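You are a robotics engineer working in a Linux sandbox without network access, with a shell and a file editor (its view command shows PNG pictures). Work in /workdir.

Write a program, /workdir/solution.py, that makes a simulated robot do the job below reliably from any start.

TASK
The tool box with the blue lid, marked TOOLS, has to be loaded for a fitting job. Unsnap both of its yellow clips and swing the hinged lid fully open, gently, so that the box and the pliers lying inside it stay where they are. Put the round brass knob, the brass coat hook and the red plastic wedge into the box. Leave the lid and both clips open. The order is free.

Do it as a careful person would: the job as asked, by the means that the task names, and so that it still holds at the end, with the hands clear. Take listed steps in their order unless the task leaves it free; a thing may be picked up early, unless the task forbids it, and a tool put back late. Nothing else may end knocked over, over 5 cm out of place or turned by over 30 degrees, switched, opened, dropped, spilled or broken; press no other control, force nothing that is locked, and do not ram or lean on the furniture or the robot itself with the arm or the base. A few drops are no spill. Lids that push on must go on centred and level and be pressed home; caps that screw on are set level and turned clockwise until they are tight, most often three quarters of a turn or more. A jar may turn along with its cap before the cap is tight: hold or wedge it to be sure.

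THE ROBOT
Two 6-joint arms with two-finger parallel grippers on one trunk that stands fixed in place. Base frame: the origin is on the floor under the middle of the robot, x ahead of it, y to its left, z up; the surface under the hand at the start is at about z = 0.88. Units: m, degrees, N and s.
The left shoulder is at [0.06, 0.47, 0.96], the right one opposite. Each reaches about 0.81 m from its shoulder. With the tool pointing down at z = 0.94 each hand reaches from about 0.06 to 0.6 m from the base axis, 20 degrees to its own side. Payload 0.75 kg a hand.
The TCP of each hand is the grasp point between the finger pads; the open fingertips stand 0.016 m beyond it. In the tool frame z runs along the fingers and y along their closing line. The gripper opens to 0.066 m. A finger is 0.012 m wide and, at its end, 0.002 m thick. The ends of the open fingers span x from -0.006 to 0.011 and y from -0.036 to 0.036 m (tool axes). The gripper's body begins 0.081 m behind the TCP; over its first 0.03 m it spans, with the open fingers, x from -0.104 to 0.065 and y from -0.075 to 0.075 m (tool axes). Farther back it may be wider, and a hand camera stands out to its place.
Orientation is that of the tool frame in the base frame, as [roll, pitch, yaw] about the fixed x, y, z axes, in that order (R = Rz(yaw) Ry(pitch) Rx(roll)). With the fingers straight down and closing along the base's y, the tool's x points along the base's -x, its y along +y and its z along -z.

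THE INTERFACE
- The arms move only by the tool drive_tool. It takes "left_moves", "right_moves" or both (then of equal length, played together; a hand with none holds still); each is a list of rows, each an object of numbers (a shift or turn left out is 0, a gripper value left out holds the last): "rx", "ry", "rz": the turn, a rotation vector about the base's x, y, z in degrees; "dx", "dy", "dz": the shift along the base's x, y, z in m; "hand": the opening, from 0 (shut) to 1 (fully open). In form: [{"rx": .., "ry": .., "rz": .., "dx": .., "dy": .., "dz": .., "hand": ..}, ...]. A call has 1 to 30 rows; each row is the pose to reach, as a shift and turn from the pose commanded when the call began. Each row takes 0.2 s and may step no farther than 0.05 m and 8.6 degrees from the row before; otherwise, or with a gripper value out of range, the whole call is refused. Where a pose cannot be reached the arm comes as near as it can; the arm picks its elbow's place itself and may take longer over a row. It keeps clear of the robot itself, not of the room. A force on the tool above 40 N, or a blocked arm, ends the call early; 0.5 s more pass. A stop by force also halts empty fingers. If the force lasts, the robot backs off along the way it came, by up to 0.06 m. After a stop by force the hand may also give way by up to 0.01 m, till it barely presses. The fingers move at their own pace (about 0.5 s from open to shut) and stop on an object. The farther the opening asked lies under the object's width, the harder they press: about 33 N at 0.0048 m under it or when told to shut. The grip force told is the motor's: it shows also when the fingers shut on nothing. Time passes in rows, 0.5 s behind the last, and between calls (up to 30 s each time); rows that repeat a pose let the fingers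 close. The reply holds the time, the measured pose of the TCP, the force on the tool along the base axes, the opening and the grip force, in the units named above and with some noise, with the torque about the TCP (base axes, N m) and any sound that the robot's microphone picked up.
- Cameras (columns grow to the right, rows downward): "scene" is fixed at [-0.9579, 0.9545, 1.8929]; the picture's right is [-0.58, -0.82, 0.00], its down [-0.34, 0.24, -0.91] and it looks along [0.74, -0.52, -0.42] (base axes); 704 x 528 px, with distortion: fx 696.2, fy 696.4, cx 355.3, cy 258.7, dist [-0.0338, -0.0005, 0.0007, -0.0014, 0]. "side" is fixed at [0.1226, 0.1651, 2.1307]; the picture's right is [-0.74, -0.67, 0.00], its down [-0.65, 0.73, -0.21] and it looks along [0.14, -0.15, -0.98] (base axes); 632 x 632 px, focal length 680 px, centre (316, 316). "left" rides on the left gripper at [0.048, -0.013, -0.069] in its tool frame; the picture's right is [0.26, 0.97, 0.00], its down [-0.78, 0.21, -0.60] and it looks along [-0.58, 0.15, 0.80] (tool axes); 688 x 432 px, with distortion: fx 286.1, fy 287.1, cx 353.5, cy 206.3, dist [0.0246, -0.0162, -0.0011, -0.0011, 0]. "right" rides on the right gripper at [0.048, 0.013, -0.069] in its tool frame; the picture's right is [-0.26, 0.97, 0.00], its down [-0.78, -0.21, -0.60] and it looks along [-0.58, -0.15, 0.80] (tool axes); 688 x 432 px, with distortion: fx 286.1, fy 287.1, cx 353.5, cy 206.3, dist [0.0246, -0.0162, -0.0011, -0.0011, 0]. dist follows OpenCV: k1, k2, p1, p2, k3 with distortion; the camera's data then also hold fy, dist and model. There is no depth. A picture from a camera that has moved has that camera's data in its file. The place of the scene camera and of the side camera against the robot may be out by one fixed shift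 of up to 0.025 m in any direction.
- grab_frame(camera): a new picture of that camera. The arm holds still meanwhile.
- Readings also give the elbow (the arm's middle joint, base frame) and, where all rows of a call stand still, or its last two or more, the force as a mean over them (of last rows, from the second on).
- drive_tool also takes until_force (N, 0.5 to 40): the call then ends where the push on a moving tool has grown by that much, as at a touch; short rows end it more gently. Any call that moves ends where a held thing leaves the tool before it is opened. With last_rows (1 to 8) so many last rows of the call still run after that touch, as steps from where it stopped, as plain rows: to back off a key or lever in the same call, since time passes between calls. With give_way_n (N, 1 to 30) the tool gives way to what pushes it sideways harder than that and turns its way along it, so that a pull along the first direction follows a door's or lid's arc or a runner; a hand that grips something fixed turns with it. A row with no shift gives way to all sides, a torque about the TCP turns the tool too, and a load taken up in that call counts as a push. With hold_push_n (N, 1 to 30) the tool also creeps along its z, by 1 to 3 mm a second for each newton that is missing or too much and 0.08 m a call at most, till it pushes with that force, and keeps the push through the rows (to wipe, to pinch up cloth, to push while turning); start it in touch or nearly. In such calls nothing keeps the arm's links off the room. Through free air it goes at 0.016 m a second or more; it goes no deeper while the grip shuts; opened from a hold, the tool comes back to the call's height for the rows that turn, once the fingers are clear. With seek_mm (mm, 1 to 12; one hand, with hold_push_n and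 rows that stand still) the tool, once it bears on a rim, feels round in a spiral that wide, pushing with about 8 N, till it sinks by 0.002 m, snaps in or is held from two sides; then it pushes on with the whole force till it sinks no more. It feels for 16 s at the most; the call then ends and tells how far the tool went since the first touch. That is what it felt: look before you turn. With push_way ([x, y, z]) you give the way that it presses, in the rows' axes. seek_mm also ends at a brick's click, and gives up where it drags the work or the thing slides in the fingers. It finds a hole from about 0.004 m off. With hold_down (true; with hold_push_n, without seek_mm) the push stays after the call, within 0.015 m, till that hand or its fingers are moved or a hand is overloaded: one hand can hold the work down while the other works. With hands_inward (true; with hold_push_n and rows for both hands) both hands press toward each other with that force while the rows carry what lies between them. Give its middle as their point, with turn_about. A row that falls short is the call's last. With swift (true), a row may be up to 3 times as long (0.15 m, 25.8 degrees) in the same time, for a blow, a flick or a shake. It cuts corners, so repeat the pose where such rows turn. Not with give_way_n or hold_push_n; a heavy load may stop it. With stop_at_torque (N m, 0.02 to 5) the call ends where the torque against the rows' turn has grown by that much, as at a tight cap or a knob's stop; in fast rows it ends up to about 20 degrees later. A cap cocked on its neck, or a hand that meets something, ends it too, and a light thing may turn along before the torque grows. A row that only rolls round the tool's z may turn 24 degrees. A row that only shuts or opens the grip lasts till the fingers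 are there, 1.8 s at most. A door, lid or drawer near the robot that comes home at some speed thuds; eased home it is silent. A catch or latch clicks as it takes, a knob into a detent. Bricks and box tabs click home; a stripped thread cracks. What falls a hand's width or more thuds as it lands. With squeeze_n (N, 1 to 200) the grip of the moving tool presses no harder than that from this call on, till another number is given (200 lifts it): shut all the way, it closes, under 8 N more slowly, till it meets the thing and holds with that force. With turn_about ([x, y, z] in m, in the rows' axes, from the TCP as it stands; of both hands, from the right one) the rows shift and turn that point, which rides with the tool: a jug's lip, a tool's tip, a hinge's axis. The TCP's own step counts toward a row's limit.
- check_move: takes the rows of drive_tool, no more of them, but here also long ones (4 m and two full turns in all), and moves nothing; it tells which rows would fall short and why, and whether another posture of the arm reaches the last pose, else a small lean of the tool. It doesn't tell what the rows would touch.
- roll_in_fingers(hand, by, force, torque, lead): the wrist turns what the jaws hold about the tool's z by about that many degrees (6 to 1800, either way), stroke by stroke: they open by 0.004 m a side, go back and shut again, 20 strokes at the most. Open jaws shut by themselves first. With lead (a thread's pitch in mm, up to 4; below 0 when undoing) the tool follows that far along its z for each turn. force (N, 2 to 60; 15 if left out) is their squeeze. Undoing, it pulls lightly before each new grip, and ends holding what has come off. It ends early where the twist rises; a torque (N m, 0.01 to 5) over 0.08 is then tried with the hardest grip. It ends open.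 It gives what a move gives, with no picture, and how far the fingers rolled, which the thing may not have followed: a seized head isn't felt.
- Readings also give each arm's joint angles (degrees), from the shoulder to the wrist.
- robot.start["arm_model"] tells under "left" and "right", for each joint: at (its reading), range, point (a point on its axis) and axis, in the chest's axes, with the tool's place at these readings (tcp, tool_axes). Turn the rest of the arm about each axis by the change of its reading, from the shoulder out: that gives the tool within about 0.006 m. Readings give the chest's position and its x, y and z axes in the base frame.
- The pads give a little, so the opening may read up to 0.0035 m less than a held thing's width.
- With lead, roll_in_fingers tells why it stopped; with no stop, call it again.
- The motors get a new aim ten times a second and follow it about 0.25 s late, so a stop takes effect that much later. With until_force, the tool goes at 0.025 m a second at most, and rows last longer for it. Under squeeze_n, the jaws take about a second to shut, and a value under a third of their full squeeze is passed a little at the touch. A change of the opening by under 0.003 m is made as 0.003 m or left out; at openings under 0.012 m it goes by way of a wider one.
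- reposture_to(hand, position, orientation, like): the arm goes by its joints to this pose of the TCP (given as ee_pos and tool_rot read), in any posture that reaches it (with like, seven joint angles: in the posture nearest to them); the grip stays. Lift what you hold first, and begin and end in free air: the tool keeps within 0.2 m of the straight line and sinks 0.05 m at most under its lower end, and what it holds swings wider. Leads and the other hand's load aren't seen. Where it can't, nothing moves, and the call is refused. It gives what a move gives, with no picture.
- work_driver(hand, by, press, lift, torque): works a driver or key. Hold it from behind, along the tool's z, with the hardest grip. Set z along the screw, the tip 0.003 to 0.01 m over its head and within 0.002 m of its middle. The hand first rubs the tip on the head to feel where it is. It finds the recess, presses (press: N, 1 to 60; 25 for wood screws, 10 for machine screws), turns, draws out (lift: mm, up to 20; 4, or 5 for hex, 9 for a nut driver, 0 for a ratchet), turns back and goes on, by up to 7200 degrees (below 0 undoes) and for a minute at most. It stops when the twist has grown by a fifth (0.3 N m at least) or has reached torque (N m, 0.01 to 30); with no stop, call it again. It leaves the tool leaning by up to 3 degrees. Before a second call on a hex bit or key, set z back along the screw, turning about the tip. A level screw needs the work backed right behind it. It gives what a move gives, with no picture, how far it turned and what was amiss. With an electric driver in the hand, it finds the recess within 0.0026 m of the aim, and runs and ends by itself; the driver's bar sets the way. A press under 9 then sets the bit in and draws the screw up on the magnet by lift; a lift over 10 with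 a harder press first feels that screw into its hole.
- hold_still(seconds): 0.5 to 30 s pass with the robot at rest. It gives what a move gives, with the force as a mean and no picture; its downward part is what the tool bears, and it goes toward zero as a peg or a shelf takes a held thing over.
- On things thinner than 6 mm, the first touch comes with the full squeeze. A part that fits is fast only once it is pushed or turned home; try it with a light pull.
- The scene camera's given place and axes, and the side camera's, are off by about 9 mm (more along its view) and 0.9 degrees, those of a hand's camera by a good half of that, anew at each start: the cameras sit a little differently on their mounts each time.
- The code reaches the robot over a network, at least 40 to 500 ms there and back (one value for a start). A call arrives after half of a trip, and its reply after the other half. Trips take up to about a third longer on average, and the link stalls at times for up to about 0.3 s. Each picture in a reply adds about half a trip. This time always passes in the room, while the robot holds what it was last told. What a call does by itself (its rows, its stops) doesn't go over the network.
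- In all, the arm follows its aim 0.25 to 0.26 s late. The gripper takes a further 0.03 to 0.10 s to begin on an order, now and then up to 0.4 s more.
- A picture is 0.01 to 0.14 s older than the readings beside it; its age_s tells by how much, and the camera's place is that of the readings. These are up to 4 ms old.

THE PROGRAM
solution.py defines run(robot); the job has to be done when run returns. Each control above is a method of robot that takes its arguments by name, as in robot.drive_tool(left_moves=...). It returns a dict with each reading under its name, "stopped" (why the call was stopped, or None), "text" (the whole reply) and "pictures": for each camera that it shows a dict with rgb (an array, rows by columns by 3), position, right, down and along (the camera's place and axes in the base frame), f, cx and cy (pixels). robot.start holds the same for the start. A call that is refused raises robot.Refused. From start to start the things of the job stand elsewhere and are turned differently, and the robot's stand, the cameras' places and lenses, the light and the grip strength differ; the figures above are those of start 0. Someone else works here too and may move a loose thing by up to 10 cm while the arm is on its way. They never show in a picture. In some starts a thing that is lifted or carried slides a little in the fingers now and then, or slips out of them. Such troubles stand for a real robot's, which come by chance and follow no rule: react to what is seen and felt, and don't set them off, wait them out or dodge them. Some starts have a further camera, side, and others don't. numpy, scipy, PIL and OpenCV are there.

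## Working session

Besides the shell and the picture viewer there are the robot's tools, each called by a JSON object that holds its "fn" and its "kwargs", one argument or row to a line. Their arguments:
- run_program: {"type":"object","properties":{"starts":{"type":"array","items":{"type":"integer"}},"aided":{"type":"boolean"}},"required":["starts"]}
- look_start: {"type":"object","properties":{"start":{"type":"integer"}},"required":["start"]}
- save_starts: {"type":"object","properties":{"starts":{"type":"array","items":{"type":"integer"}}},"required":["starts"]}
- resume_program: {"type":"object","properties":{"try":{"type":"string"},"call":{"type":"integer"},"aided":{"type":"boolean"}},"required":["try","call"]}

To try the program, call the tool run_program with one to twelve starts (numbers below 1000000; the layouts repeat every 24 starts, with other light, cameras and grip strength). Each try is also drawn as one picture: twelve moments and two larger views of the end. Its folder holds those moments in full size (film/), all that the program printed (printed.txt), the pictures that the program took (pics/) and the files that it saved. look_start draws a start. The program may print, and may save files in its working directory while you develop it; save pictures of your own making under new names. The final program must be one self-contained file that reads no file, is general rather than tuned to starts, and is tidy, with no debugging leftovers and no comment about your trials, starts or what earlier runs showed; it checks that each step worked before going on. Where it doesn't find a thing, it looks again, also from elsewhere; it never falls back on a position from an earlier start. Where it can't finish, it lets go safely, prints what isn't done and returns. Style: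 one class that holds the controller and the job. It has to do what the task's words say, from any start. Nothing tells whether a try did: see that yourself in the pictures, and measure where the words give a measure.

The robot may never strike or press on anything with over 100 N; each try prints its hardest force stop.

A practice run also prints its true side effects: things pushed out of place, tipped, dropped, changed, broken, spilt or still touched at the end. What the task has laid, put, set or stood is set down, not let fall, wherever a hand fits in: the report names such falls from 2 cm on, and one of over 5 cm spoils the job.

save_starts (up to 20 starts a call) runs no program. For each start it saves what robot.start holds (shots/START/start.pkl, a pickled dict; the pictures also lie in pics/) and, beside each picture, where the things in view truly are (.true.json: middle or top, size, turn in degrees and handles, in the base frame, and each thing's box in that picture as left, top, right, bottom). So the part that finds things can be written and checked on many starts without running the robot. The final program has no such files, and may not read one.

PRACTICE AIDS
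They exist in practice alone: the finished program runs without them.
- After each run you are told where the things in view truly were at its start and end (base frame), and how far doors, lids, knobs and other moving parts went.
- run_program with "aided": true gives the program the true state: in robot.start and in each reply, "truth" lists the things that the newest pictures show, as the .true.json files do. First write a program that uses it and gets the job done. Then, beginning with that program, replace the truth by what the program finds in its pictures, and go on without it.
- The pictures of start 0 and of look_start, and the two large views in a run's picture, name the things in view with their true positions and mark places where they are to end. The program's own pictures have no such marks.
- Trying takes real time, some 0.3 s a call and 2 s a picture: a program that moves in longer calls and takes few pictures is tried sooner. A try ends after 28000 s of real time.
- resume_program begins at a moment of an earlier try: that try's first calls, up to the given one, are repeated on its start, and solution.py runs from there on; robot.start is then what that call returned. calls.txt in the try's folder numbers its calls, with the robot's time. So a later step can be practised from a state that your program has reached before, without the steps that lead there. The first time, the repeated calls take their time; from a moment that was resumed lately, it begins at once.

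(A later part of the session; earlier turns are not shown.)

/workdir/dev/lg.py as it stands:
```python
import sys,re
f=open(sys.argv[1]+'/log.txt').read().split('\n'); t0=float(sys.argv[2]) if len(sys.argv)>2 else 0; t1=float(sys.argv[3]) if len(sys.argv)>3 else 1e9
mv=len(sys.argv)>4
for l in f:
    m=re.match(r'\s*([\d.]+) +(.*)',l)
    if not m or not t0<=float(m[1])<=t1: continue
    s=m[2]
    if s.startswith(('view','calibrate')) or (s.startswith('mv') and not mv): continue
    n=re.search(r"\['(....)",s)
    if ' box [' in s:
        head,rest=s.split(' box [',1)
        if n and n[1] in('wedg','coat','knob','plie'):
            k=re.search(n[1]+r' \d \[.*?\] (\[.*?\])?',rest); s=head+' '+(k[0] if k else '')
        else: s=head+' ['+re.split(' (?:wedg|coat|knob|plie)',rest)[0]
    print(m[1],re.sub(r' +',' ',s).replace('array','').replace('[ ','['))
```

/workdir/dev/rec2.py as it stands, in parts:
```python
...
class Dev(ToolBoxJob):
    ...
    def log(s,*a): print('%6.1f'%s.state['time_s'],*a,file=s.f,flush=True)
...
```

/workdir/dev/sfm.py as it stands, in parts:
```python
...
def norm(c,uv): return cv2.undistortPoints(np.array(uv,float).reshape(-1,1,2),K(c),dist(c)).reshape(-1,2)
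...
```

```bash
cd /workdir && python3 dev/lg.py runs/033_start970 190 208 1 | cut -c1-220; echo; python3 dev/lg.py runs/033_start970 264 286 1 | cut -c1-220; echo; python3 dev/lg.py runs/033_start970 328 344 1 | cut -c1-220; echo; echo 979; python3 dev/lg.py runs/033_start979 272 290 1 | cut -c1-220; echo;  python3 dev/lg.py runs/033_start979 388 404 1 | cut -c1-220; echo;  python3 dev/lg.py runs/033_start979 468 482 1 | cut -c1-220; echo 994; python3 dev/lg.py runs/033_start994 203 223 1 | cut -c1-220
```

```text
194.2 mv r take [0.3258 0.0983 0.9442] err [-2.2 2. 4.8] F [-1.2, -2.9, 2.9] w 0.0661 q [69, 55, 26, -13, 84, -140] 
195.0 mv r take [0.3259 0.0981 0.9438] err [-2.1 1.8 4.4] F [1.7, 4.1, 5.0] w 0.0661 q [69, 55, 27, -13, 84, -140] 
195.9 mv r take [0.3271 0.0935 0.9282] err [-0.9 -2.8 -11.1] F [11.7, 28.8, 3.2] w 0.0661 q [69, 55, 29, -14, 83, -138] 
196.7 mv r take [0.3284 0.0967 0.9341] err [0.3 0.4 -5.3] F [5.1, 12.0, -3.1] w 0.0661 q [69, 54, 30, -14, 82, -138] 
197.6 mv r take [0.3281 0.0964 0.9378] err [0.1 0.1 -1.6] F [0.0, -2.1, -8.8] w 0.0661 q [69, 54, 29, -14, 82, -138] 
197.6 track ['right', 'coat hook'] True ('coat hook', 0, 0.97, 4862) [0.509 -0.201 0.011] [4, 1, 1] ang [89, 88, 86] [90.0, 90.0, 90.3]
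199.3 mv r take [0.3381 0.1027 0.9274] err [2.6 0.4 13.4] F [-11.9, -30.6, -5.2] w 0.0661 q [68, 57, 25, -14, 82, -138] 
200.4 mv r take [0.335 0.1032 0.9146] err [-0.5 1. 0.6] F [-10.2, -28.1, -3.0] w 0.0661 q [69, 57, 27, -14, 81, -138] 
200.4 track ['right', 'coat hook'] True ('coat hook', 0, 0.97, 6935) [0.509 -0.201 0.011] [4, 1, 1] ang [89, 88, 86] [90.0, 90.0, 90.3]
201.9 mv r take [0.3421 0.1066 0.9057] err [0.7 2.1 8.6] F [-0.6, 0.3, 4.2] w 0.0661 q [68, 60, 23, -14, 81, -138] 
203.2 mv r take [0.3464 0.1066 0.9061] err [4.9 2.1 9. ] F [-9.3, -26.1, 0.4] w 0.0039 q [68, 60, 24, -14, 80, -138] 
203.2 take ['coat hook'] RAISED RuntimeError('the coat hook was not grasped well')
203.2 put_in ['coat hook'] RAISED RuntimeError('the coat hook was not grasped well')
204.3 mv r let_go [0.3471 0.1062 0.9054] err [5.7 1.7 8.3] F [9.2, 25.0, 11.6] w 0.0157 q [68, 60, 25, -14, 80, -138] 
205.7 mv r let_go [0.3311 0.0998 0.9276] err [-2.8 0. -15.1] F [9.2, 25.5, -1.0] w 0.016 q [69, 58, 22, -13, 86, -142] 
206.8 mv r let_go [0.3311 0.0987 0.9322] err [-2.8 -1.1 -10.4] F [-2.7, -8.7, -7.6] w 0.0658 q [69, 58, 23, -13, 86, -141] 
206.8 let_go [] [0.509 -0.201 0.011] [4, 1, 1] ang [89, 88, 86] [90.0, 90.0, 90.3]

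268.3 mv r take [0.3047 0.1094 0.943 ] err [-4.3 -0.4 5.2] F [-6.7, -21.0, -2.2] w 0.0658 q [72, 49, 38, -17, 75, -137] 
269.1 mv r take [0.3044 0.1087 0.9407] err [-4.6 -1.1 2.9] F [-8.5, -25.8, -4.3] w 0.0658 q [72, 50, 37, -16, 76, -138] 
270.2 mv r take [0.3089 0.1088 0.9373] err [-0.1 -1.1 -0.6] F [-0.2, -1.5, 4.5] w 0.0658 q [72, 50, 38, -18, 74, -135] 
270.2 track ['right', 'coat hook'] True ('coat hook', 0, 0.97, 4984) [0.506 -0.203 0.003] [1, -1, 0] ang [89, 88, 86] [90.0, 90.0, 90.3]
271.7 mv r take [0.3224 0.1152 0.9112] err [2.7 -1.5 -2.1] F [-10.5, -30.2, -1.5] w 0.0658 q [71, 54, 34, -18, 74, -135] 
272.6 mv r take [0.3195 0.1191 0.9157] err [-0.2 2.4 2.3] F [1.4, 3.0, 0.7] w 0.0658 q [71, 55, 33, -18, 74, -135] 
273.4 mv r take [0.3192 0.1137 0.8994] err [-0.6 -3.1 -13.9] F [11.8, 33.1, 2.1] w 0.0658 q [71, 55, 36, -18, 73, -135] 
274.3 mv r take [0.3183 0.1188 0.913 ] err [-1.4 2. -0.3] F [-1.7, -5.6, -8.2] w 0.0658 q [71, 55, 34, -17, 74, -135] 
274.3 track ['right', 'coat hook'] True ('coat hook', 0, 0.97, 7052) [0.506 -0.203 0.003] [1, -1, 0] ang [89, 88, 86] [90.0, 90.0, 90.3]
276.4 mv r take [0.3259 0.1223 0.9079] err [-0.5 1.6 10.8] F [-11.2, -30.3, -1.8] w 0.0658 q [71, 57, 31, -17, 74, -135] 
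277.6 mv r take [0.3269 0.1236 0.908 ] err [0.5 2.9 10.9] F [-4.8, -13.8, 1.7] w 0.0039 q [71, 57, 30, -17, 74, -135] 
277.6 take ['coat hook'] RAISED RuntimeError('the coat hook was not grasped well')
277.6 put_in ['coat hook'] RAISED RuntimeError('the coat hook was not grasped well')
278.7 mv r let_go [0.3269 0.1237 0.908 ] err [0.5 3. 10.9] F [-4.5, -13.9, 2.3] w 0.016 q [71, 57, 30, -17, 74, -135] 
280.2 mv r let_go [0.31 0.1157 0.9305] err [-1.8 0.5 -13.5] F [11.5, 31.3, 0.2] w 0.016 q [72, 54, 31, -16, 78, -139] 
281.5 mv r let_go [0.309 0.1143 0.9287] err [0. 0. 0.] F [2.7, 9.2, 2.5] w 0.0661 q [72, 54, 32, -16, 78, -139] ['stops so far: 1, the hardest at 40 N', 'stopped in row 1 (right hand): the force on the tool passed its li
281.5 let_go [] RAISED RuntimeError('a move was stopped in row 1 (right hand): the force on the tool passed its limit at 40 N (the readings are from after the stop); the commanded pose is now the measured one')
281.5 stow ['coat hook'] RAISED RuntimeError('a move was stopped in row 1 (right hand): the force on the tool passed its limit at 40 N (the readings are from after the stop); the commanded pose is now the measured one')
282.4 mv r let_go [0.309 0.1143 0.9286] err [0. 0. -0.1] F [1.9, 7.2, 2.4] w 0.0661 q [72, 54, 32, -16, 78, -139] ['stops so far: 1, the hardest at 40 N']
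283.4 mv r let_go [0.3023 0.1102 0.9311] err [0.2 -0.4 -15.9] F [3.6, 9.8, -5.9] w 0.0661 q [72, 53, 32, -16, 80, -139] ['stops so far: 1, the hardest at 40 N']
284.3 mv r let_go [0.3022 0.1102 0.9318] err [0.2 -0.4 -15.2] F [3.7, 11.2, -5.3] w 0.0661 q [72, 53, 32, -16, 80, -139] ['stops so far: 1, the hardest at 40 N']
284.3 let_go [] [0.506 -0.203 0.003] [1, -1, 0] ang [89, 88, 86] [90.0, 90.0, 90.3]

329.8 mv r take [0.2944 0.1258 0.9362] err [-2. -1.6 0.3] F [-4.2, -15.5, -0.7] w 0.0661 q [75, 51, 38, -23, 72, -129] ['stops so far: 1, the hardest at 40 N']
330.6 mv r take [0.2943 0.1262 0.936 ] err [-2.1 -1.2 0.1] F [-3.3, -11.9, 1.3] w 0.0661 q [75, 50, 39, -23, 71, -129] ['stops so far: 1, the hardest at 40 N']
331.5 mv r take [0.2955 0.1287 0.9374] err [-0.9 1.4 1.6] F [-9.0, -31.0, -4.0] w 0.0661 q [75, 51, 38, -23, 71, -129] ['stops so far: 1, the hardest at 40 N']
332.4 mv r take [0.2981 0.1266 0.9285] err [1.7 -0.8 -7.4] F [5.2, 21.8, 4.0] w 0.0661 q [75, 51, 39, -23, 70, -129] ['stops so far: 1, the hardest at 40 N']
333.3 mv r take [0.2986 0.1286 0.9393] err [2.2 1.3 3.4] F [-2.8, -13.8, -7.3] w 0.0661 q [75, 51, 37, -23, 71, -129] ['stops so far: 1, the hardest at 40 N']
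333.3 track ['right', 'coat hook'] True ('coat hook', 0, 0.97, 4273) [0.506 -0.203 0.003] [1, -1, 0] ang [89, 88, 86] [90.0, 90.0, 90.3]
335.0 mv r take [0.3097 0.135 0.9205] err [1.2 -0.3 8. ] F [-9.1, -32.7, -2.4] w 0.0661 q [74, 55, 34, -22, 71, -130] ['stops so far: 1, the hardest at 40 N']
335.8 mv r take [0.3095 0.1359 0.9127] err [0.9 0.7 0.3] F [0.9, 4.1, 5.7] w 0.0661 q [74, 55, 34, -22, 70, -131] ['stops so far: 1, the hardest at 40 N']
335.8 track ['right', 'coat hook'] True ('coat hook', 0, 0.98, 6611) [0.506 -0.203 0.003] [1, -1, 0] ang [89, 88, 86] [90.0, 90.0, 90.3]
337.6 mv r take [0.3166 0.1391 0.8961] err [-0.1 -0.2 -0.7] F [-9.5, -31.7, -1.5] w 0.0661 q [73, 58, 31, -22, 70, -131] ['stops so far: 1, the hardest at 40 N']
339.1 mv r take [0.3176 0.1401 0.8965] err [0.8 0.8 -0.4] F [-5.6, -16.5, 0.5] w 0.0454 q [73, 58, 31, -22, 69, -131] ['stops so far: 1, the hardest at 40 N']
339.1 take ['coat hook'] coat 0 [0.328 0.149] [1, 2, 0]
340.8 mv r put_in [0.2957 0.1307 0.919 ] err [-1.2 2.1 -16.8] F [10.0, 34.7, -0.7] w 0.0454 q [75, 53, 37, -23, 71, -130] ['stops so far: 1, the hardest at 40 N']

979
274.7 mv r take [0.3006 0.1205 0.929 ] err [-3. -3.7 1.6] F [-5.5, -32.6, -2.0] w 0.0661 q [80, 55, 37, -44, 76, 78] 
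275.6 mv r take [0.3011 0.121 0.9292] err [-2.5 -3.2 1.8] F [-7.2, -31.4, -0.7] w 0.0661 q [80, 55, 37, -44, 76, 78] 
276.5 mv r take [0.3037 0.1258 0.9261] err [0.1 1.6 -1.3] F [-6.0, -36.0, -3.3] w 0.0661 q [80, 57, 34, -44, 76, 78] 
277.4 mv r take [0.3049 0.1233 0.9194] err [1.2 -1. -8. ] F [5.6, 31.8, 0.4] w 0.0661 q [80, 57, 35, -44, 76, 78] 
278.4 mv r take [0.3044 0.1238 0.9196] err [0.8 -0.5 -7.7] F [5.5, 24.2, -2.6] w 0.0661 q [80, 57, 35, -44, 76, 77] 
278.4 track ['right', 'coat hook'] True ('coat hook', 0, 0.56, 3022) [0.457 -0.123 0.021] [-3, 3, 1] ang [89, 90, 100] [90.0, 90.0, 100.0]
280.2 mv r take [0.3229 0.1317 0.914 ] err [-0.4 1.3 5.8] F [-4.7, -19.9, 1.3] w 0.0661 q [78, 66, 18, -43, 81, 73] 
281.1 mv r take [0.322 0.1257 0.8999] err [-1.3 -4.7 -8.4] F [-3.1, -15.7, 3.4] w 0.0661 q [78, 68, 17, -43, 83, 72] 
282.0 mv r take [0.3219 0.1254 0.8998] err [-1.4 -5. -8.5] F [2.4, 20.1, 7.9] w 0.0661 q [78, 68, 18, -43, 83, 73] 
282.8 mv r take [0.3219 0.125 0.8995] err [-1.4 -5.3 -8.8] F [2.4, 22.6, 9.4] w 0.0661 q [78, 66, 21, -43, 81, 74] 
282.8 track ['right', 'coat hook'] True ('coat hook', 0, 0.48, 3352) [0.457 -0.123 0.021] [-3, 3, 1] ang [89, 90, 100] [90.0, 90.0, 100.0]
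284.6 mv r take [0.3226 0.1262 0.8996] err [-13.7 -0.5 4.7] F [-11.3, -21.9, 12.3] w 0.0646 q [78, 67, 19, -43, 82, 74] 
285.9 mv r take [0.3296 0.1257 0.8986] err [-6.7 -1. 3.8] F [-1.4, 16.6, 14.2] w 0.0088 q [78, 67, 19, -43, 81, 74] 
285.9 take ['coat hook'] RAISED RuntimeError('the coat hook was not grasped well')
285.9 put_in ['coat hook'] RAISED RuntimeError('the coat hook was not grasped well')
287.0 mv r let_go [0.3301 0.1237 0.8988] err [-6.2 -3. 4. ] F [-6.4, -2.7, 14.8] w 0.0194 q [78, 68, 18, -43, 82, 74] 
288.3 mv r let_go [0.33 0.1224 0.8992] err [-0. -1.3 0.4] F [5.3, 22.0, 1.7] w 0.0211 q [78, 68, 18, -44, 82, 74] 
289.4 mv r let_go [0.3298 0.1218 0.9 ] err [-0.2 -1.9 1.1] F [4.1, 20.6, 3.7] w 0.0648 q [78, 68, 18, -44, 82, 74] 
289.4 let_go [] [0.457 -0.123 0.021] [-3, 3, 1] ang [89, 90, 100] [90.0, 90.0, 100.0]

388.8 mv r take [0.3006 0.1194 0.9207] err [-2.9 -0.6 -3.1] F [-4.7, -19.6, -0.3] w 0.0655 q [81, 54, 44, -51, 72, 84] 
389.7 mv r take [0.3009 0.1194 0.9189] err [-2.6 -0.6 -4.9] F [-4.5, -23.8, 0.6] w 0.0655 q [81, 54, 44, -50, 72, 84] 
390.6 mv r take [0.3043 0.1201 0.919 ] err [0.8 0. -4.8] F [4.7, 25.7, -0.7] w 0.0655 q [81, 54, 44, -50, 71, 84] 
391.4 mv r take [0.3035 0.1197 0.9197] err [0.1 -0.4 -4.1] F [5.7, 36.0, -1.9] w 0.0655 q [81, 53, 45, -50, 71, 84] 
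392.4 mv r take [0.303 0.1212 0.9239] err [-0.4 1.2 0. ] F [-0.4, -5.4, -8.3] w 0.0655 q [81, 53, 44, -50, 71, 83] 
392.4 track ['right', 'coat hook'] True ('coat hook', 0, 0.58, 2716) [0.455 -0.125 0.017] [-5, 1, 1] ang [89, 90, 100] [90.0, 90.0, 100.0]
394.3 mv r take [0.3254 0.1288 0.9208] err [0.4 1.9 14.3] F [-8.4, -36.1, -2.4] w 0.0655 q [79, 58, 35, -49, 73, 81] 
395.2 mv r take [0.3262 0.1266 0.9071] err [1.2 -0.3 0.6] F [-6.8, -35.9, -0.5] w 0.0655 q [79, 61, 33, -49, 74, 81] 
395.2 track ['right', 'coat hook'] True ('coat hook', 0, 0.61, 3589) [0.455 -0.125 0.017] [-5, 1, 1] ang [89, 90, 100] [90.0, 90.0, 100.0]
396.9 mv r take [0.336 0.1294 0.8986] err [-3.8 0.8 3.7] F [-10.3, -34.3, 2.0] w 0.0657 q [78, 63, 30, -49, 74, 80] 
398.5 mv r take [0.3399 0.1288 0.8983] err [0.1 0.2 3.4] F [-5.5, -17.9, 3.3] w 0.0461 q [78, 64, 29, -49, 74, 80] 
398.5 take ['coat hook'] coat 0 [0.343 0.126] [-1, -2, -2]
400.2 mv r put_in [0.3045 0.1233 0.9077] err [-1.1 -1.5 -16.1] F [6.9, 38.4, -4.0] w 0.0461 q [81, 59, 36, -50, 76, 83] 
401.8 mv r put_in [0.3048 0.1212 0.9133] err [0. 0. 0.] F [-0.3, -8.1, 0.0] w 0.0461 q [81, 58, 37, -49, 76, 80] ['stops so far: 1, the hardest at 40 N', 'stopped in row 2 (right hand): the force on the tool passed its l
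401.8 put_in ['coat hook'] RAISED RuntimeError('a move was stopped in row 2 (right hand): the force on the tool passed its limit at 40 N (the readings are from after the stop); the commanded pose is now the measured one'
403.3 mv r let_go [0.2719 0.1191 0.922 ] err [-2.9 0.7 -17.6] F [4.9, 37.2, -2.6] w 0.0461 q [84, 56, 39, -49, 79, 81] ['stops so far: 1, the hardest at 40 N']

469.1 mv r take [0.3019 0.1196 0.9199] err [-0.4 -2.4 -3.9] F [-6.0, -31.3, -0.2] w 0.0661 q [81, 55, 43, -50, 73, 85] ['stops so far: 1, the hardest at 40 N']
470.0 mv r take [0.3027 0.1207 0.9199] err [0.3 -1.3 -3.9] F [-5.4, -30.7, 1.1] w 0.0661 q [81, 55, 42, -51, 73, 85] ['stops so far: 1, the hardest at 40 N']
470.9 mv r take [0.3022 0.1226 0.9218] err [-0.2 0.5 -2. ] F [-4.3, -17.5, -4.0] w 0.0661 q [81, 55, 42, -50, 73, 84] ['stops so far: 1, the hardest at 40 N']
471.8 mv r take [0.3016 0.1228 0.9211] err [-0.8 0.8 -2.7] F [3.1, 21.1, -0.7] w 0.0661 q [81, 55, 42, -50, 73, 84] ['stops so far: 1, the hardest at 40 N']
472.6 mv r take [0.3019 0.1209 0.9181] err [-0.4 -1.2 -5.7] F [5.0, 34.8, -2.1] w 0.0661 q [81, 55, 42, -50, 73, 84] ['stops so far: 1, the hardest at 40 N']
472.6 track ['right', 'coat hook'] True ('coat hook', 0, 0.5, 2730) [0.454 -0.126 0.012] [-6, 0, 1] ang [89, 90, 100] [90.0, 90.0, 100.0]
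474.4 mv r take [0.3234 0.129 0.9139] err [-0.6 0.2 7.4] F [-6.7, -36.1, -2.0] w 0.0661 q [79, 60, 34, -49, 73, 81] ['stops so far: 1, the hardest at 40 N']
475.4 mv r take [0.3251 0.13 0.9058] err [1.2 1.1 -0.6] F [-6.2, -35.0, -0.8] w 0.0661 q [79, 63, 29, -49, 76, 80] ['stops so far: 1, the hardest at 40 N']
476.3 mv r take [0.3249 0.1274 0.8984] err [0.9 -1.4 -8. ] F [8.2, 38.3, -0.3] w 0.0661 q [79, 62, 31, -50, 75, 81] ['stops so far: 1, the hardest at 40 N']
477.6 mv r take [0.3233 0.1271 0.9001] err [0. 0. 0.] F [2.9, 16.1, 1.1] w 0.0661 q [79, 62, 32, -49, 74, 81] ['stops so far: 2, the hardest at 40 N', 'stopped in row 1 (right hand): the force on the tool passed its limi
477.6 take ['coat hook'] RAISED RuntimeError('a move was stopped in row 1 (right hand): the force on the tool passed its limit at 40 N (the readings are from after the stop); the commanded pose is now the measured one')
477.6 put_in ['coat hook'] RAISED RuntimeError('a move was stopped in row 1 (right hand): the force on the tool passed its limit at 40 N (the readings are from after the stop); the commanded pose is now the measured one'
478.7 mv r let_go [0.3233 0.127 0.9 ] err [0. -0.1 -0.1] F [2.5, 14.5, 2.4] w 0.0661 q [79, 61, 33, -49, 74, 81] ['stops so far: 2, the hardest at 40 N']
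480.4 mv r let_go [0.2769 0.1211 0.9273] err [-1. -1.1 -11.6] F [4.2, 36.9, -0.8] w 0.0661 q [83, 56, 39, -49, 78, 83] ['stops so far: 2, the hardest at 40 N']
481.2 mv r let_go [0.2766 0.1209 0.9273] err [-1.3 -1.3 -11.6] F [5.4, 34.5, -3.0] w 0.0661 q [84, 56, 39, -49, 78, 83] ['stops so far: 2, the hardest at 40 N']
481.2 let_go [] [0.454 -0.126 0.012] [-6, 0, 1] ang [89, 90, 100] [90.0, 90.0, 100.0]
994
208.9 mv r take [0.3279 0.096 0.9398] err [-1.1 0.5 0.4] F [-10.9, -31.7, -5.7] w 0.0659 q [69, 55, 26, -13, 85, -137] 
209.9 mv r take [0.3284 0.0958 0.9398] err [-0.6 0.3 0.4] F [-6.7, -20.2, -3.0] w 0.0659 q [69, 55, 26, -13, 85, -137] 
209.9 track ['right', 'coat hook'] True ('coat hook', 0, 0.97, 4667) [0.511 -0.202 0.008] [6, -1, 0] ang [90, 89, 85] [90.0, 90.0, 90.2]
211.9 mv r take [0.3373 0.101 0.9146] err [-0.1 -1.9 0.6] F [-9.9, -25.2, -1.6] w 0.0659 q [68, 60, 21, -13, 85, -138] 
213.0 mv r take [0.3378 0.104 0.9107] err [0.5 1.2 -3.3] F [8.9, 23.0, 0.8] w 0.0659 q [68, 60, 22, -14, 84, -137] 
214.0 mv r take [0.3371 0.1044 0.9129] err [-0.3 1.6 -1.1] F [11.4, 33.0, 1.5] w 0.0659 q [68, 59, 23, -14, 83, -136] 
215.1 mv r take [0.337 0.1044 0.9137] err [-0.4 1.6 -0.3] F [13.0, 35.5, 1.6] w 0.0659 q [68, 58, 25, -14, 82, -136] 
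215.1 track ['right', 'coat hook'] True ('coat hook', 0, 0.96, 6709) [0.511 -0.202 0.008] [6, -1, 0] ang [90, 89, 85] [90.0, 90.0, 90.2]
217.4 mv r take [0.3453 0.1095 0.915 ] err [2.4 4. 18. ] F [0.7, 5.2, 4.0] w 0.0659 q [68, 61, 20, -14, 82, -137] 
218.8 mv r take [0.3457 0.1092 0.9139] err [2.9 3.7 16.8] F [-9.3, -21.8, -2.0] w 0.0 q [68, 62, 19, -14, 83, -137] 
218.8 take ['coat hook'] RAISED RuntimeError('the coat hook was not grasped well')
218.8 put_in ['coat hook'] RAISED RuntimeError('the coat hook was not grasped well')
219.9 mv r let_go [0.3462 0.1085 0.9062] err [3.3 2.9 9.2] F [5.5, 15.6, 4.2] w 0.012 q [68, 61, 21, -14, 82, -136] 
221.6 mv r let_go [0.3319 0.1022 0.9271] err [-1.4 0.3 -16.5] F [5.3, 13.5, -5.3] w 0.012 q [69, 62, 15, -13, 89, -137] 
222.9 mv r let_go [0.3307 0.1022 0.949 ] err [-2.6 0.3 5.4] F [-1.7, -6.0, -0.6] w 0.0657 q [69, 61, 13, -13, 91, -138] 
222.9 let_go [] [0.511 -0.202 0.008] [6, -1, 0] ang [90, 89, 85] [90.0, 90.0, 90.2]
```

```bash
cd /workdir && cat > dev/stretch.py <<'E'
import re,glob,sys,numpy as np
rows=[];fin=[]
for f in sorted(glob.glob('runs/*/log.txt')):
    n=int(f.split('/')[1][:3])
    if n<int(sys.argv[1]): continue
    L=open(f).read().split('\n'); prev=[]
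    for l in L:
        m=re.search(r'mv (\w) (\w+) \[(.*?)\] err \[(.*?)\] F \[(.*?)\] w ([\d.]+) q \[(.*?)\]',l)
        if m:
            e=np.array(m[4].split(),float);F=np.array(m[5].split(','),float);q=np.array(m[7].split(','),float)
            rows.append((m[2],q[2],np.linalg.norm(F),e,q,f,'stopped in' in l)); prev.append(rows[-1])
        m=re.match(r"\s*[\d.]+ take \['(.*?)'\] (RAISED.*well)?",l)
        if m and len(prev)>2 and ('RAISED' not in l or m[2]): fin.append((m[1],prev[-1][1],prev[-1][3],bool(m[2]),f))
q2=np.array([r[1] for r in rows]);F=np.array([r[2] for r in rows]);E=np.array([r[3] for r in rows]);T=np.array([r[0] for r in rows])
print(len(rows))
for a,b in zip([0,20,25,30,35,40,45,50,55,60,70,80,100,130],[20,25,30,35,40,45,50,55,60,70,80,100,130,180]):
    k=(q2>=a)&(q2<b); t=k&(T=='take')
    if k.sum(): print(a,b,k.sum(),'F',np.percentile(F[k],[50,90,100]).round(),'take n',t.sum(),'|ez|',np.percentile(abs(E[t,2]),[50,90,100]).round(1) if t.sum() else '')
print('grasps')
for a,b in zip([0,25,35,45,55,70,100],[25,35,45,55,70,100,180]):
    k=[x for x in fin if a<=x[1]<b]
    if k: print(a,b,len(k),'bad',sum(x[3] for x in k),'ez',np.percentile([x[2][2] for x in k],[0,10,50,90,100]).round(1))
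for x in fin:
    if x[3]: print(x)
E
python3 dev/stretch.py 15; cat dev/lay2.py
```

```text
7823
0 20 19 F [16. 23. 28.] take n 7 |ez| [ 8.4 14.5 16.8]
20 25 23 F [25. 31. 35.] take n 14 |ez| [ 5.8 13.1 18. ]
25 30 78 F [20. 34. 38.] take n 24 |ez| [ 2.7  7.3 13.4]
30 35 127 F [23. 36. 39.] take n 31 |ez| [ 2.6 10.8 12.7]
35 40 141 F [29. 35. 39.] take n 27 |ez| [ 2.  10.4 14.3]
40 45 181 F [19. 33. 38.] take n 31 |ez| [ 2.2  5.2 10.4]
45 50 198 F [17. 31. 37.] take n 8 |ez| [2.2 4.2 4.5]
50 55 287 F [20. 30. 35.] take n 5 |ez| [0.2 0.6 0.8]
55 60 195 F [22. 28. 32.] take n 2 |ez| [1.  1.3 1.4]
60 70 459 F [21. 26. 29.] take n 2 |ez| [2.6 2.6 2.6]
70 80 508 F [17. 23. 40.] take n 71 |ez| [1.7 4.9 9.5]
80 100 2168 F [10. 17. 23.] take n 327 |ez| [ 1.5  4.4 11.9]
100 130 2308 F [ 8. 15. 24.] take n 982 |ez| [1.1 3.  9.8]
130 180 1131 F [ 8. 14. 29.] take n 266 |ez| [1.  2.4 4.6]
grasps
0 25 5 bad 4 ez [ 3.4  3.6  9.  15.2 16.8]
25 35 9 bad 1 ez [-0.4  0.4  2.7  4.9 10.9]
35 45 2 bad 0 ez [2.  2.1 2.6 3.2 3.3]
70 100 40 bad 0 ez [-1.5 -0.4  1.4  5.1  9.2]
100 180 156 bad 0 ez [-3.1 -1.4  0.3  2.4  8.9]
('coat hook', np.float64(24.0), array([4.9, 2.1, 9. ]), True, 'runs/033_start970/log.txt')
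('coat hook', np.float64(30.0), array([ 0.5,  2.9, 10.9]), True, 'runs/033_start970/log.txt')
('coat hook', np.float64(19.0), array([-6.7, -1. ,  3.8]), True, 'runs/033_start979/log.txt')
('coat hook', np.float64(19.0), array([ 2.9,  3.7, 16.8]), True, 'runs/033_start994/log.txt')
('coat hook', np.float64(16.0), array([ 3.9,  3.6, 12.9]), True, 'runs/033_start994/log.txt')
from lay import *
# noisy offline planning: python3 dev/lay2.py seed move k...
rng=np.random.default_rng(int(sys.argv[1])); move=float(sys.argv[2])
for k in map(int,sys.argv[3:]):
    s,T=layout(k); off=np.r_[rng.uniform(-.008,.008,2),0]; s.box=s.box+off+np.r_[rng.normal(0,.002,2),rng.normal(0,.012)]; s.wall+=off[0]+rng.normal(0,.004)
    s.found={n:(r,p+off) for n,(r,p) in s.found.items()}; s.random=rng
    if move:
      for n in LOAD:
        old=s.found[n]
        for _ in range(200):
            a=rng.uniform(0,7); d=rng.uniform(0.04,move); p=old[1]+[d*np.cos(a),d*np.sin(a),rng.normal(0,.5)]; s.found[n]=(0,p); o,ax=s.thing_frame(p)
            if not s.in_box(p) and p[0]>s.wall-0.305 and distance_to(s.room_blocks(without=n)+s.box_blocks(),o+s.bulk(n)@ax.T).min()>0.01: break
        else: s.found[n]=old
    sides={n:(p[1]-s.box[1])*s.box[1] for n,(_,p) in s.found.items()}; out=f'{k:2d} '; t=time.time()
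    for n in sorted(LOAD,key=lambda n:sides[n]>0):
      out+=f' | {n[:4]} {(s.found[n][1][:2]-[0,s.box[1]]).round(2).tolist()}'
      for it in range(5):
        p=min((s.landing(n,s.holds(h,n)) for h in HANDS),key=lambda p:p['price'])
        if p['price']>HANDY and it<4:
            q=s.shifting(n)
            if q['price']<min(p['price']-0.5,100):
                out+=' %.0f>%s%s%.1f%s'%(p['price'],q['hold']['hand'][0],'c' if q['hold']['width'] else 'D',q['price'],(q['end'][:2]-[0,s.box[1]]).round(2).tolist()); s.found[n]=(0,q['end']+rng.normal(0,[.003,.003,.05])); continue
        if p['price']>=100: out+=' FAIL %.0f'%p['price']; break
        hd=p['hold']; out+=' %s %.1f'%(hd['hand'][0],p['price'])
        Rr=p['axes'][0]@hd['axes'].T; c=p['tcps'][0]-Rr@hd['tcp']; s.found[n]=(0,np.r_[c[:2],np.arctan2(Rr[1,0],Rr[0,0])]); break
    print(out,'%.0fs'%(time.time()-t),flush=True)
```

View /workdir/runs/032_start972/film.png

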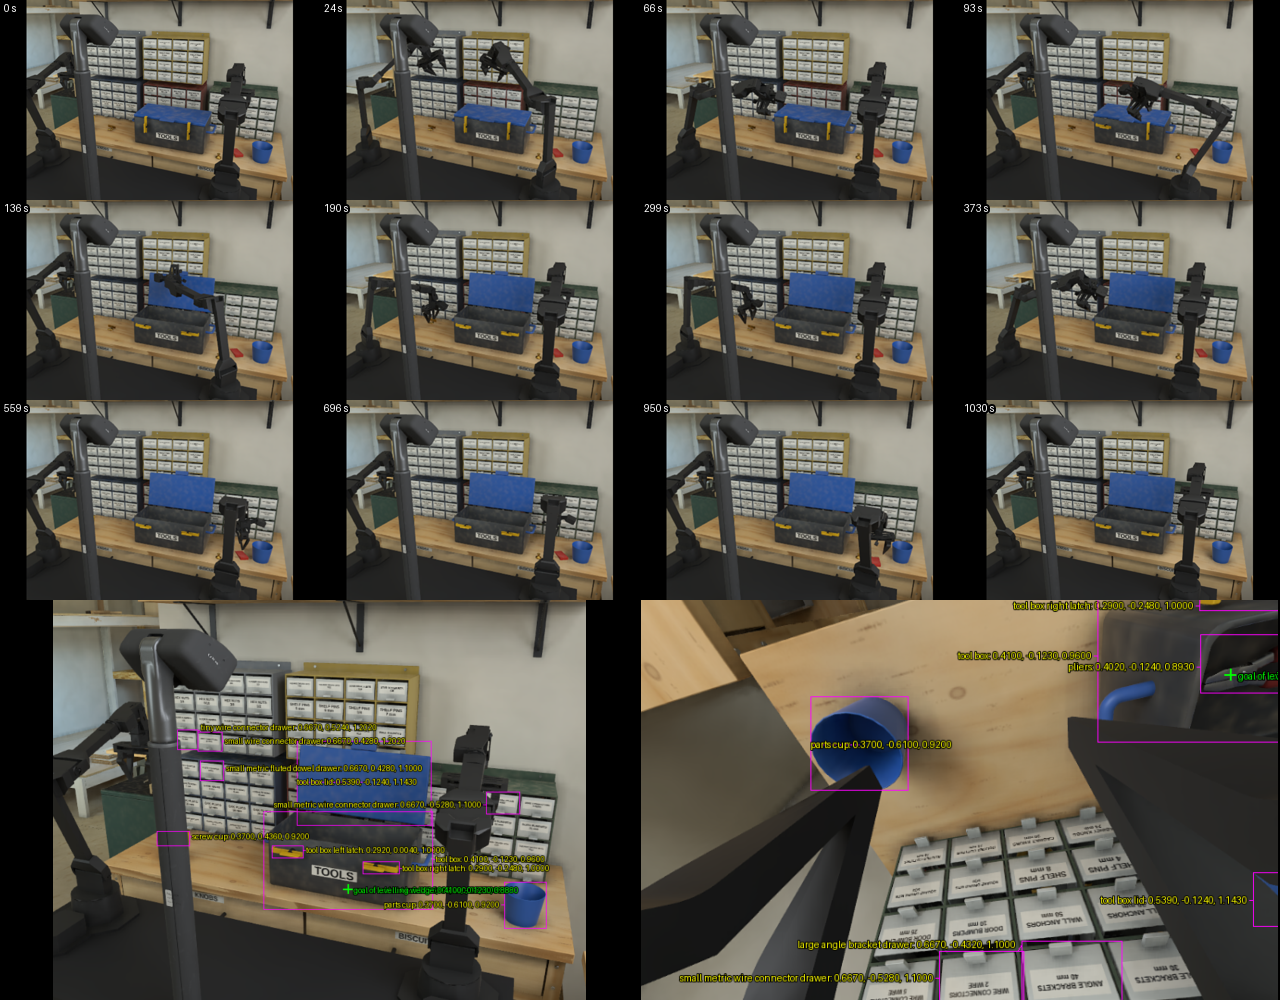

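```bash
cd /workdir && python3 dev/lg.py runs/033_start979 186 204 1 | cut -c1-200; echo; python3 dev/lg.py runs/033_start979 228 246 1 | cut -c1-200; ls runs/032_start972 runs/032_start972/pics | head -40; ls runs/032_start972/pics | wc -l; sed -n '100,106p' runs/032_start972/calls.txt | cut -c1-300
```

```text
187.5 mv l take [0.4543 0.2013 0.9339] err [-1.4 0.8 -6.5] F [17.8, -8.1, -3.2] w 0.0661 q [-21, 20, 95, -39, 60, 89] 
188.4 mv l take [0.4541 0.2018 0.9341] err [-1.7 1.3 -6.4] F [17.5, -7.4, -2.1] w 0.0661 q [-21, 19, 95, -39, 60, 89] 
189.3 mv l take [0.455 0.2002 0.9385] err [-0.8 -0.3 -1.9] F [0.7, 0.2, -7.0] w 0.0661 q [-21, 19, 95, -39, 60, 89] 
190.2 mv l take [0.4564 0.1997 0.9408] err [0.7 -0.8 0.4] F [6.6, -3.5, -5.6] w 0.0661 q [-21, 19, 95, -39, 60, 89] 
190.2 track ['left', 'coat hook'] True ('coat hook', 0, 0.95, 7906) [0.457 -0.123 0.021] [-3, 3, 1] ang [89, 90, 100] [90.0, 90.0, 100.0]
192.1 mv l take [0.4575 0.2003 0.9414] err [1.8 -0.3 1. ] F [-0.4, -1.3, -7.4] w 0.0 q [-21, 19, 95, -38, 59, 89] 
194.4 mv l take [0.4533 0.1746 0.9128] err [-1.7 -0.8 9.2] F [-11.1, 6.7, 2.0] w 0.0 q [-24, 22, 95, -41, 55, 90] 
194.4 take ['coat hook'] coat 0 [0.447 0.16 ] [-4, -5, 1]
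197.9 mv l shift [0.3461 0.1347 0.8993] err [0.5 -1.7 1.8] F [13.7, -9.5, -4.1] w 0.0 q [-37, 12, 114, -46, 41, 87] 
199.0 mv l shift [0.3458 0.1352 0.8998] err [0.1 -1.3 2.3] F [13.6, -8.9, -4.3] w 0.0121 q [-37, 12, 115, -46, 41, 87] 
200.7 mv l shift [0.3485 0.1611 0.9439] err [2.2 -0.5 3.5] F [-0.3, -1.1, -10.6] w 0.0121 q [-34, 5, 114, -41, 47, 83] 
201.9 mv l shift [0.3492 0.1613 0.9455] err [2.9 -0.3 5.1] F [3.6, -2.6, -7.3] w 0.0661 q [-34, 5, 114, -41, 48, 83] 
201.9 shift ['coat hook'] coat 0 [0.338 0.119] [-113, -46, 1]
203.9 mv l locate [0.3302 0.149 0.9905] err [0.3 0.1 2. ] F [-9.3, 11.4, -5.3] w 0.0661 q [-48, 6, 96, -4, 68, 35] 
203.9 recognise ['coat hook'] 0 ('coat hook', 0, 0.86, 3086) 
203.9 locate ['coat hook'] coat 0 [0.448 0.16 ] [-3, -6, 1]
203.9 landing ['coat hook'] price 102.40 left hold 0.16 tilt -25 w 0.045 [0.496 -0.005 0.912] 5.2s
203.9 landing ['coat hook'] price 102.12 left hold 0.09 tilt -15 w 0.045 [0.494 -0.004 0.913] 6.0s
203.9 landing ['coat hook'] price 1.05 right hold 0.76 tilt -50 w 0.045 [0.454 0.009 0.909] 4.8s
203.9 landing ['coat hook'] price 1.07 right hold 0.89 tilt -45 w 0.045 [0.455 0.01 0.907] 5.6s
203.9 shifting ['coat hook'] price 3.77 left hold 0.19 tilt -35 w 0.000 [0.3377 0.1236 3.2856] 23.4s

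230.5 mv l take [0.4545 0.2036 0.9422] err [-1.8 2.6 1.8] F [2.6, -1.6, 6.3] w 0.0661 q [-21, 18, 95, -39, 60, 89] 
231.4 mv l take [0.4544 0.2034 0.941 ] err [-1.9 2.4 0.6] F [2.0, -0.1, 6.0] w 0.0661 q [-21, 19, 95, -39, 60, 89] 
232.3 mv l take [0.4551 0.2001 0.9402] err [-1.1 -0.9 -0.2] F [-11.9, 6.3, 0.6] w 0.0661 q [-21, 19, 95, -39, 59, 89] 
232.3 track ['left', 'coat hook'] True ('coat hook', 0, 0.95, 7917) [0.457 -0.123 0.021] [-3, 3, 1] ang [89, 90, 100] [90.0, 90.0, 100.0]
233.9 mv l take [0.4568 0.1999 0.9404] err [0.5 -1.1 0. ] F [-0.9, 1.6, 3.6] w 0.0 q [-21, 19, 95, -39, 59, 89] 
235.9 mv l take [0.4537 0.1734 0.9068] err [-1.5 -1.8 3.2] F [-12.1, 8.0, 8.3] w 0.0 q [-24, 23, 95, -41, 54, 90] 
235.9 take ['coat hook'] coat 0 [0.447 0.16 ] [-4, -6, 1]
239.4 mv l shift [0.3517 0.1356 0.9069] err [6.5 -3.6 9.4] F [14.0, -6.5, 5.6] w 0.0 q [-37, 11, 114, -47, 41, 88] 
240.3 mv l shift [0.3502 0.1354 0.907 ] err [5. -3.8 9.4] F [8.4, -5.5, 2.7] w 0.0117 q [-37, 11, 114, -47, 41, 88] 
242.1 mv l shift [0.348 0.1634 0.9364] err [1.7 -1.7 -4. ] F [0.8, -1.5, -10.2] w 0.0121 q [-33, 6, 114, -41, 48, 83] 
243.2 mv l shift [0.3483 0.1637 0.9373] err [2. -1.4 -3.1] F [2.5, -2.5, -9.1] w 0.0661 q [-33, 6, 114, -41, 48, 83] 
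243.2 shift ['coat hook'] coat 0 [0.344 0.119] [-107, -47, 2]
runs/032_start972:
calls.txt
film
film.png
pics
printed.txt
solution.py

runs/032_start972/pics:
000_left.json
000_left.png
000_right.json
000_right.png
000_scene.json
000_scene.png
000_side.json
000_side.png
001_left.json
001_left.png
002_right.json
002_right.png
005_left.json
005_left.png
006_right.json
006_right.png
008_left.json
008_left.png
009_right.json
009_right.png
012_left.json
012_left.png
013_right.json
013_right.png
015_left.json
015_left.png
016_right.json
016_right.png
019_left.json
019_left.png
020_right.json
220
100 175.6 s drive_tool
101 177.2 s drive_tool
102 180.5 s drive_tool
103 183.3 s drive_tool
104 184.3 s drive_tool
105 185.5 s drive_tool
106 190.1 s drive_tool
```

```bash
cd /workdir && python3 - <<'E'
import re,glob,cv2,numpy as np
T={int(l.split()[0]):float(l.split()[1]) for l in open('runs/032_start972/calls.txt') if l[0].isdigit() or l.strip()[0].isdigit()}
fs=sorted(glob.glob('runs/032_start972/pics/*_right.png'))
sel=[]
for f in fs:
    n=int(f.split('/')[-1][:3]); 
    sel.append((n,f))
print([n for n,_ in sel]); print(len(T))
ims=[]
for n,f in sel[-48:]:
    im=cv2.resize(cv2.imread(f),(258,162),interpolation=cv2.INTER_AREA); cv2.putText(im,str(n),(4,16),0,0.55,(0,255,0),2); ims.append(im)
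while len(ims)%6: ims.append(ims[0]*0)
cv2.imwrite('m972.png',np.vstack([np.hstack(ims[i:i+6]) for i in range(0,len(ims),6)]))
E
grep -n grab runs/032_start972/calls.txt | tail -50 | awk '{printf "%s %s; ",$1,$2}'
```

```text
[0, 2, 6, 9, 13, 16, 20, 23, 27, 30, 34, 40, 48, 71, 88, 105, 108, 141, 175, 207, 211, 215, 227, 229, 233, 236, 248, 250, 255, 263, 269, 277, 282, 290, 292, 294, 301, 309, 311, 316, 318, 335, 338, 343, 347, 356, 361, 370, 372, 376, 384, 386, 391, 399, 401, 404, 408, 420, 422, 424, 429, 431, 442, 444, 446, 451, 456, 464, 469, 477, 482, 484, 496, 498, 503, 505, 518]
469
231:231 490.8; 239:239 501.8; 243:243 522.6; 251:251 535.8; 253:253 537.7; 255:255 539.5; 261:261 562.7; 269:269 573.3; 271:271 574.8; 275:275 596.8; 277:277 598.3; 290:290 618.4; 293:293 626.8; 296:296 633.8; 301:301 637.8; 305:305 657.6; 313:313 668.4; 318:318 687.7; 326:326 699.4; 328:328 701.3; 332:332 720.2; 340:340 731.3; 342:342 732.9; 346:346 751.8; 354:354 762.8; 356:356 764.4; 359:359 784.0; 363:363 787.1; 371:371 800.0; 374:374 807.5; 376:376 813.6; 378:378 814.9; 382:382 834.7; 384:384 836.2; 392:392 849.5; 395:395 857.3; 397:397 861.2; 399:399 862.9; 404:404 867.2; 408:408 888.3; 416:416 900.8; 421:421 922.5; 429:429 932.9; 433:433 952.1; 435:435 953.6; 447:447 975.1; 449:449 979.0; 454:454 998.7; 456:456 1000.2; 468:468 1025.5; 
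```

View /workdir/m972.png

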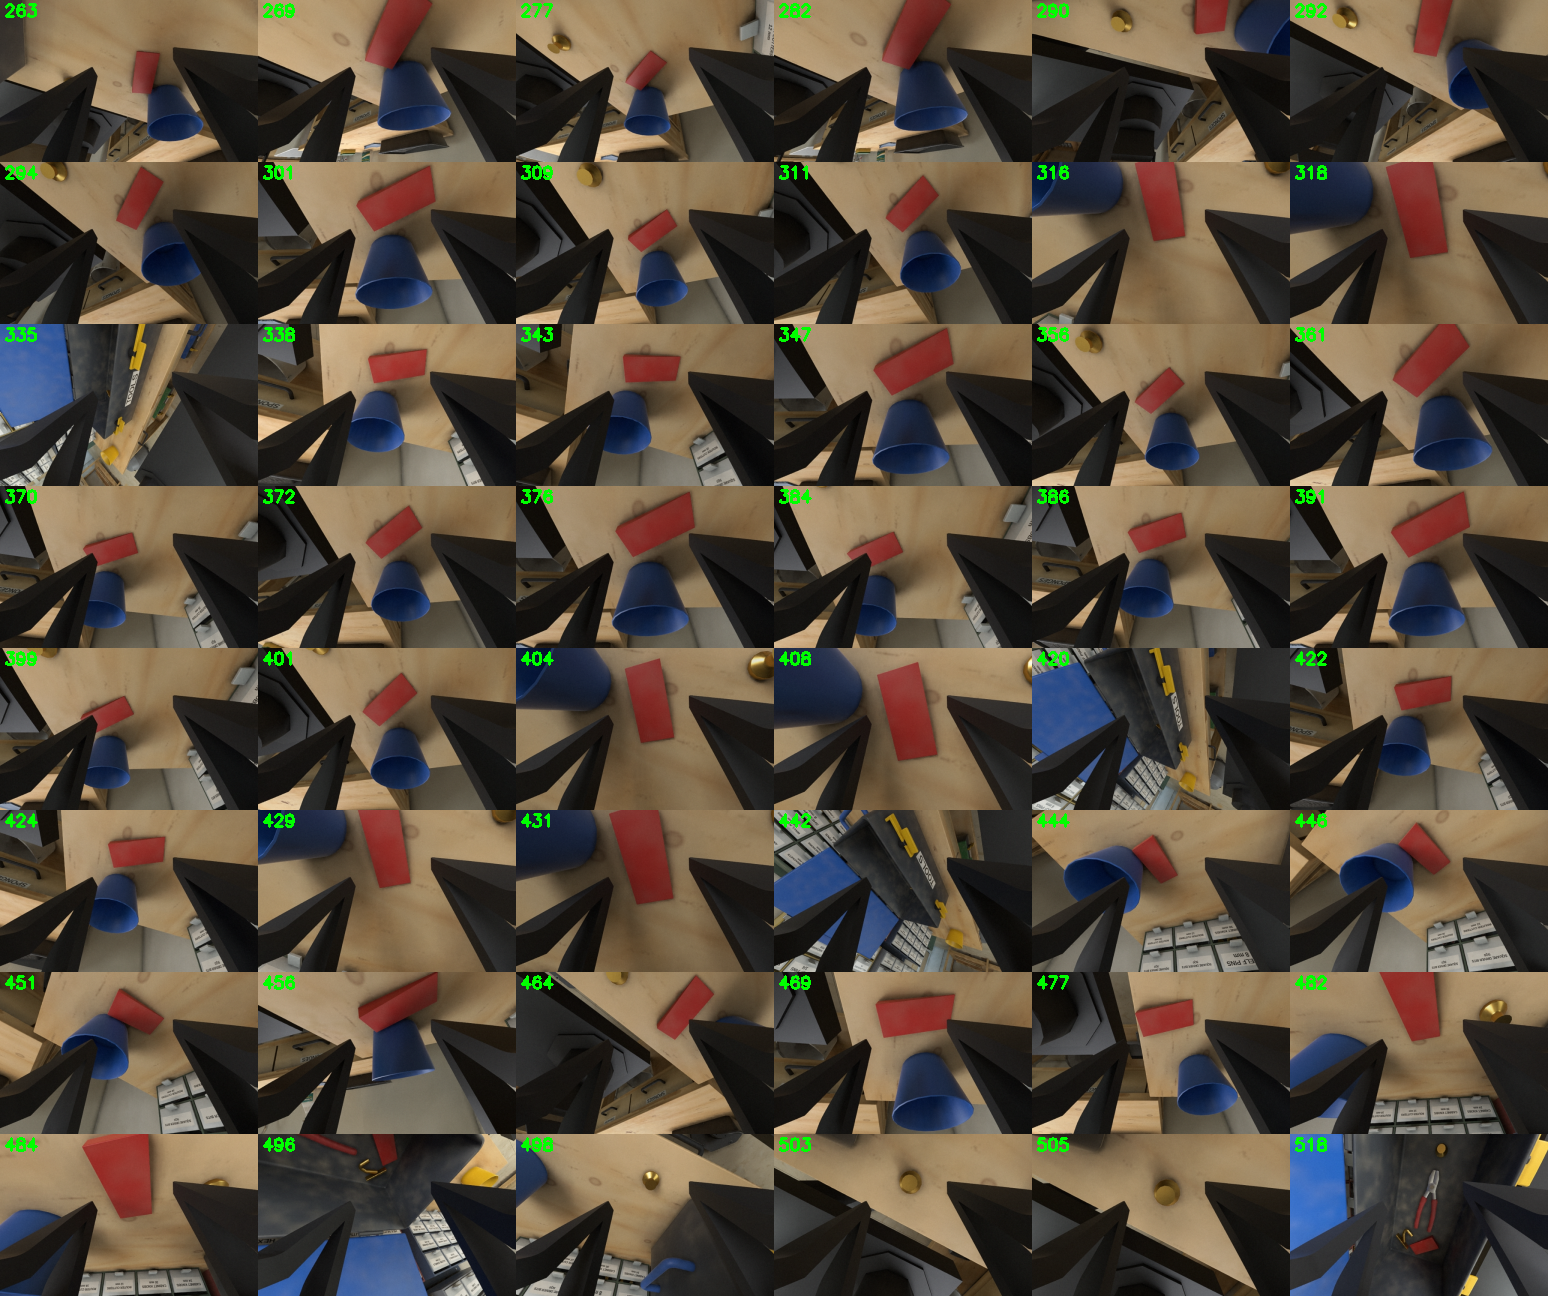

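```bash
cd /workdir && python3 - <<'E'
import re,glob,cv2,numpy as np
ims=[]
for n in [207,211,215,227,229,233,236,248,250,255,263,269]:
    f='runs/032_start972/pics/%03d_right.png'%n
    im=cv2.resize(cv2.imread(f),(430,270),interpolation=cv2.INTER_AREA); cv2.putText(im,str(n),(4,16),0,0.55,(0,255,0),2); ims.append(im)
cv2.imwrite('m972.png',np.vstack([np.hstack(ims[i:i+3]) for i in range(0,len(ims),3)]))
E
cat runs/032_start972/pics/318_right.json; cat dev/inj2.py | head -60; sed -n 1,40p dev/lay.py
```

```text
{"position": [0.3828, -0.4963, 0.9991], "right": [-0.2204, 0.9734, -0.0628], "down": [0.9596, 0.2279, 0.1652], "along": [0.1751, -0.0238, -0.9843], "f": 286.1, "cx": 353.5, "cy": 206.3, "fy": 287.1, "dist": [0.0246, -0.0162, -0.0011, -0.0011, 0], "model": "radial", "age_s": 0.026}
# test of inspect_box: believe the box elsewhere, look again
_stow=Dev.stow
def stow(s,name):
    rng=np.random.default_rng(int(s.state['time_s']*10)); true=s.box.copy(); keep=dict(s.found)
    for size in (0.017,0.06):
        a=rng.uniform(0,7); d=np.r_[-size*abs(np.cos(a)),size*np.sin(a),rng.normal(0,size*1.5)]
        s.box=true+d; s.sightings=[s.box]
        s.found={n:(r,s.box+turn(2,d[2])@(p-true)) if n=='pliers' else (r,p) for n,(r,p) in keep.items()}
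        try: s.inspect_box(); s.log('TEST',(d*[1000,1000,57]).round(),'->',((s.box-true)*[1000,1000,57]).round(),((s.found['pliers'][1]-keep['pliers'][1])*[1000,1000,57]).round())
        except RuntimeError as e: s.log('TEST',(d*[1000,1000,57]).round(),'FAILED',e)
        s.box=true; s.found=dict(keep)
Dev.stow=stow
from p1 import *
import json
def layout(k):
    T={}
    for f in glob.glob(f'/workdir/shots/{k}/pics/*.true.json')+glob.glob(f'/workdir/shots/{k}/*.true.json'):
        j=json.load(open(f)); j=j if isinstance(j,list) else j.get('things',j)
        for t in j: T[t['name']]=t
    s=ToolBoxJob(R); s.box=tp(T,'tool box'); s.wall=0.625 if k%24 in(10,19) else 0.575; s.clips={1:CLIP_OPEN,-1:CLIP_OPEN}
    s.lid=min(100*DEG,90*DEG+np.arcsin(np.clip((s.wall-s.lid_frame(0)[0][0]-0.016)/0.229,-1,1)))
    s.cups=[np.array(T[n]['centre'][:2]) for n in('parts cup','screw cup') if n in T]
    s.found={n:(0,tp(T,tn)) for n,tn in NM.items() if tn in T}; s.found['pliers']=(0,s.box+[0.003,0,-90*DEG])
    return s,T
if __name__=='__main__':
  for k in map(int,sys.argv[1:]):
    s,T=layout(k); print(k,'box',s.box[:2])
    for n in('wedge','coat hook','knob'):
      for it in range(5):
        t=time.time(); P=[(s.landing(n,s.holds(h,n)),getattr(s,'report',0)) for h in HANDS]; p,r=min(P,key=lambda p:p[0]['price'])
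        if p['price']>2.5:
            q=s.shifting(n)
            print('   SHIFT',n,s.found[n][1],round(float(p['price']),2),'->',round(float(q['price']),2),*((q['hold']['hand'],q['hold']['width'],round(q['hold']['tilt']/DEG),round(q['hold']['price'],2),q['end']-s.found[n][1]) if 'end' in q else ()),round(time.time()-t,1))
            if q['price']<min(p['price']-0.5,100): s.found[n]=(0,q['end']); continue
        if 'hold' not in p: break
        hd=p['hold']
        print('  ',n[:4],hd['hand'][0],'%.2f hold %.2f tilt %d'%(p['price'],hd['price'],round(hd['tilt']/DEG)),(r[:2]*1000).round(),(r[2:]/DEG).round(),round(time.time()-t,1))
        Rr=p['axes'][0]@hd['axes'].T; c=p['tcps'][0]-Rr@hd['tcp']; s.found[n]=(0,np.r_[c[:2],np.arctan2(Rr[1,0],Rr[0,0])]); break
```

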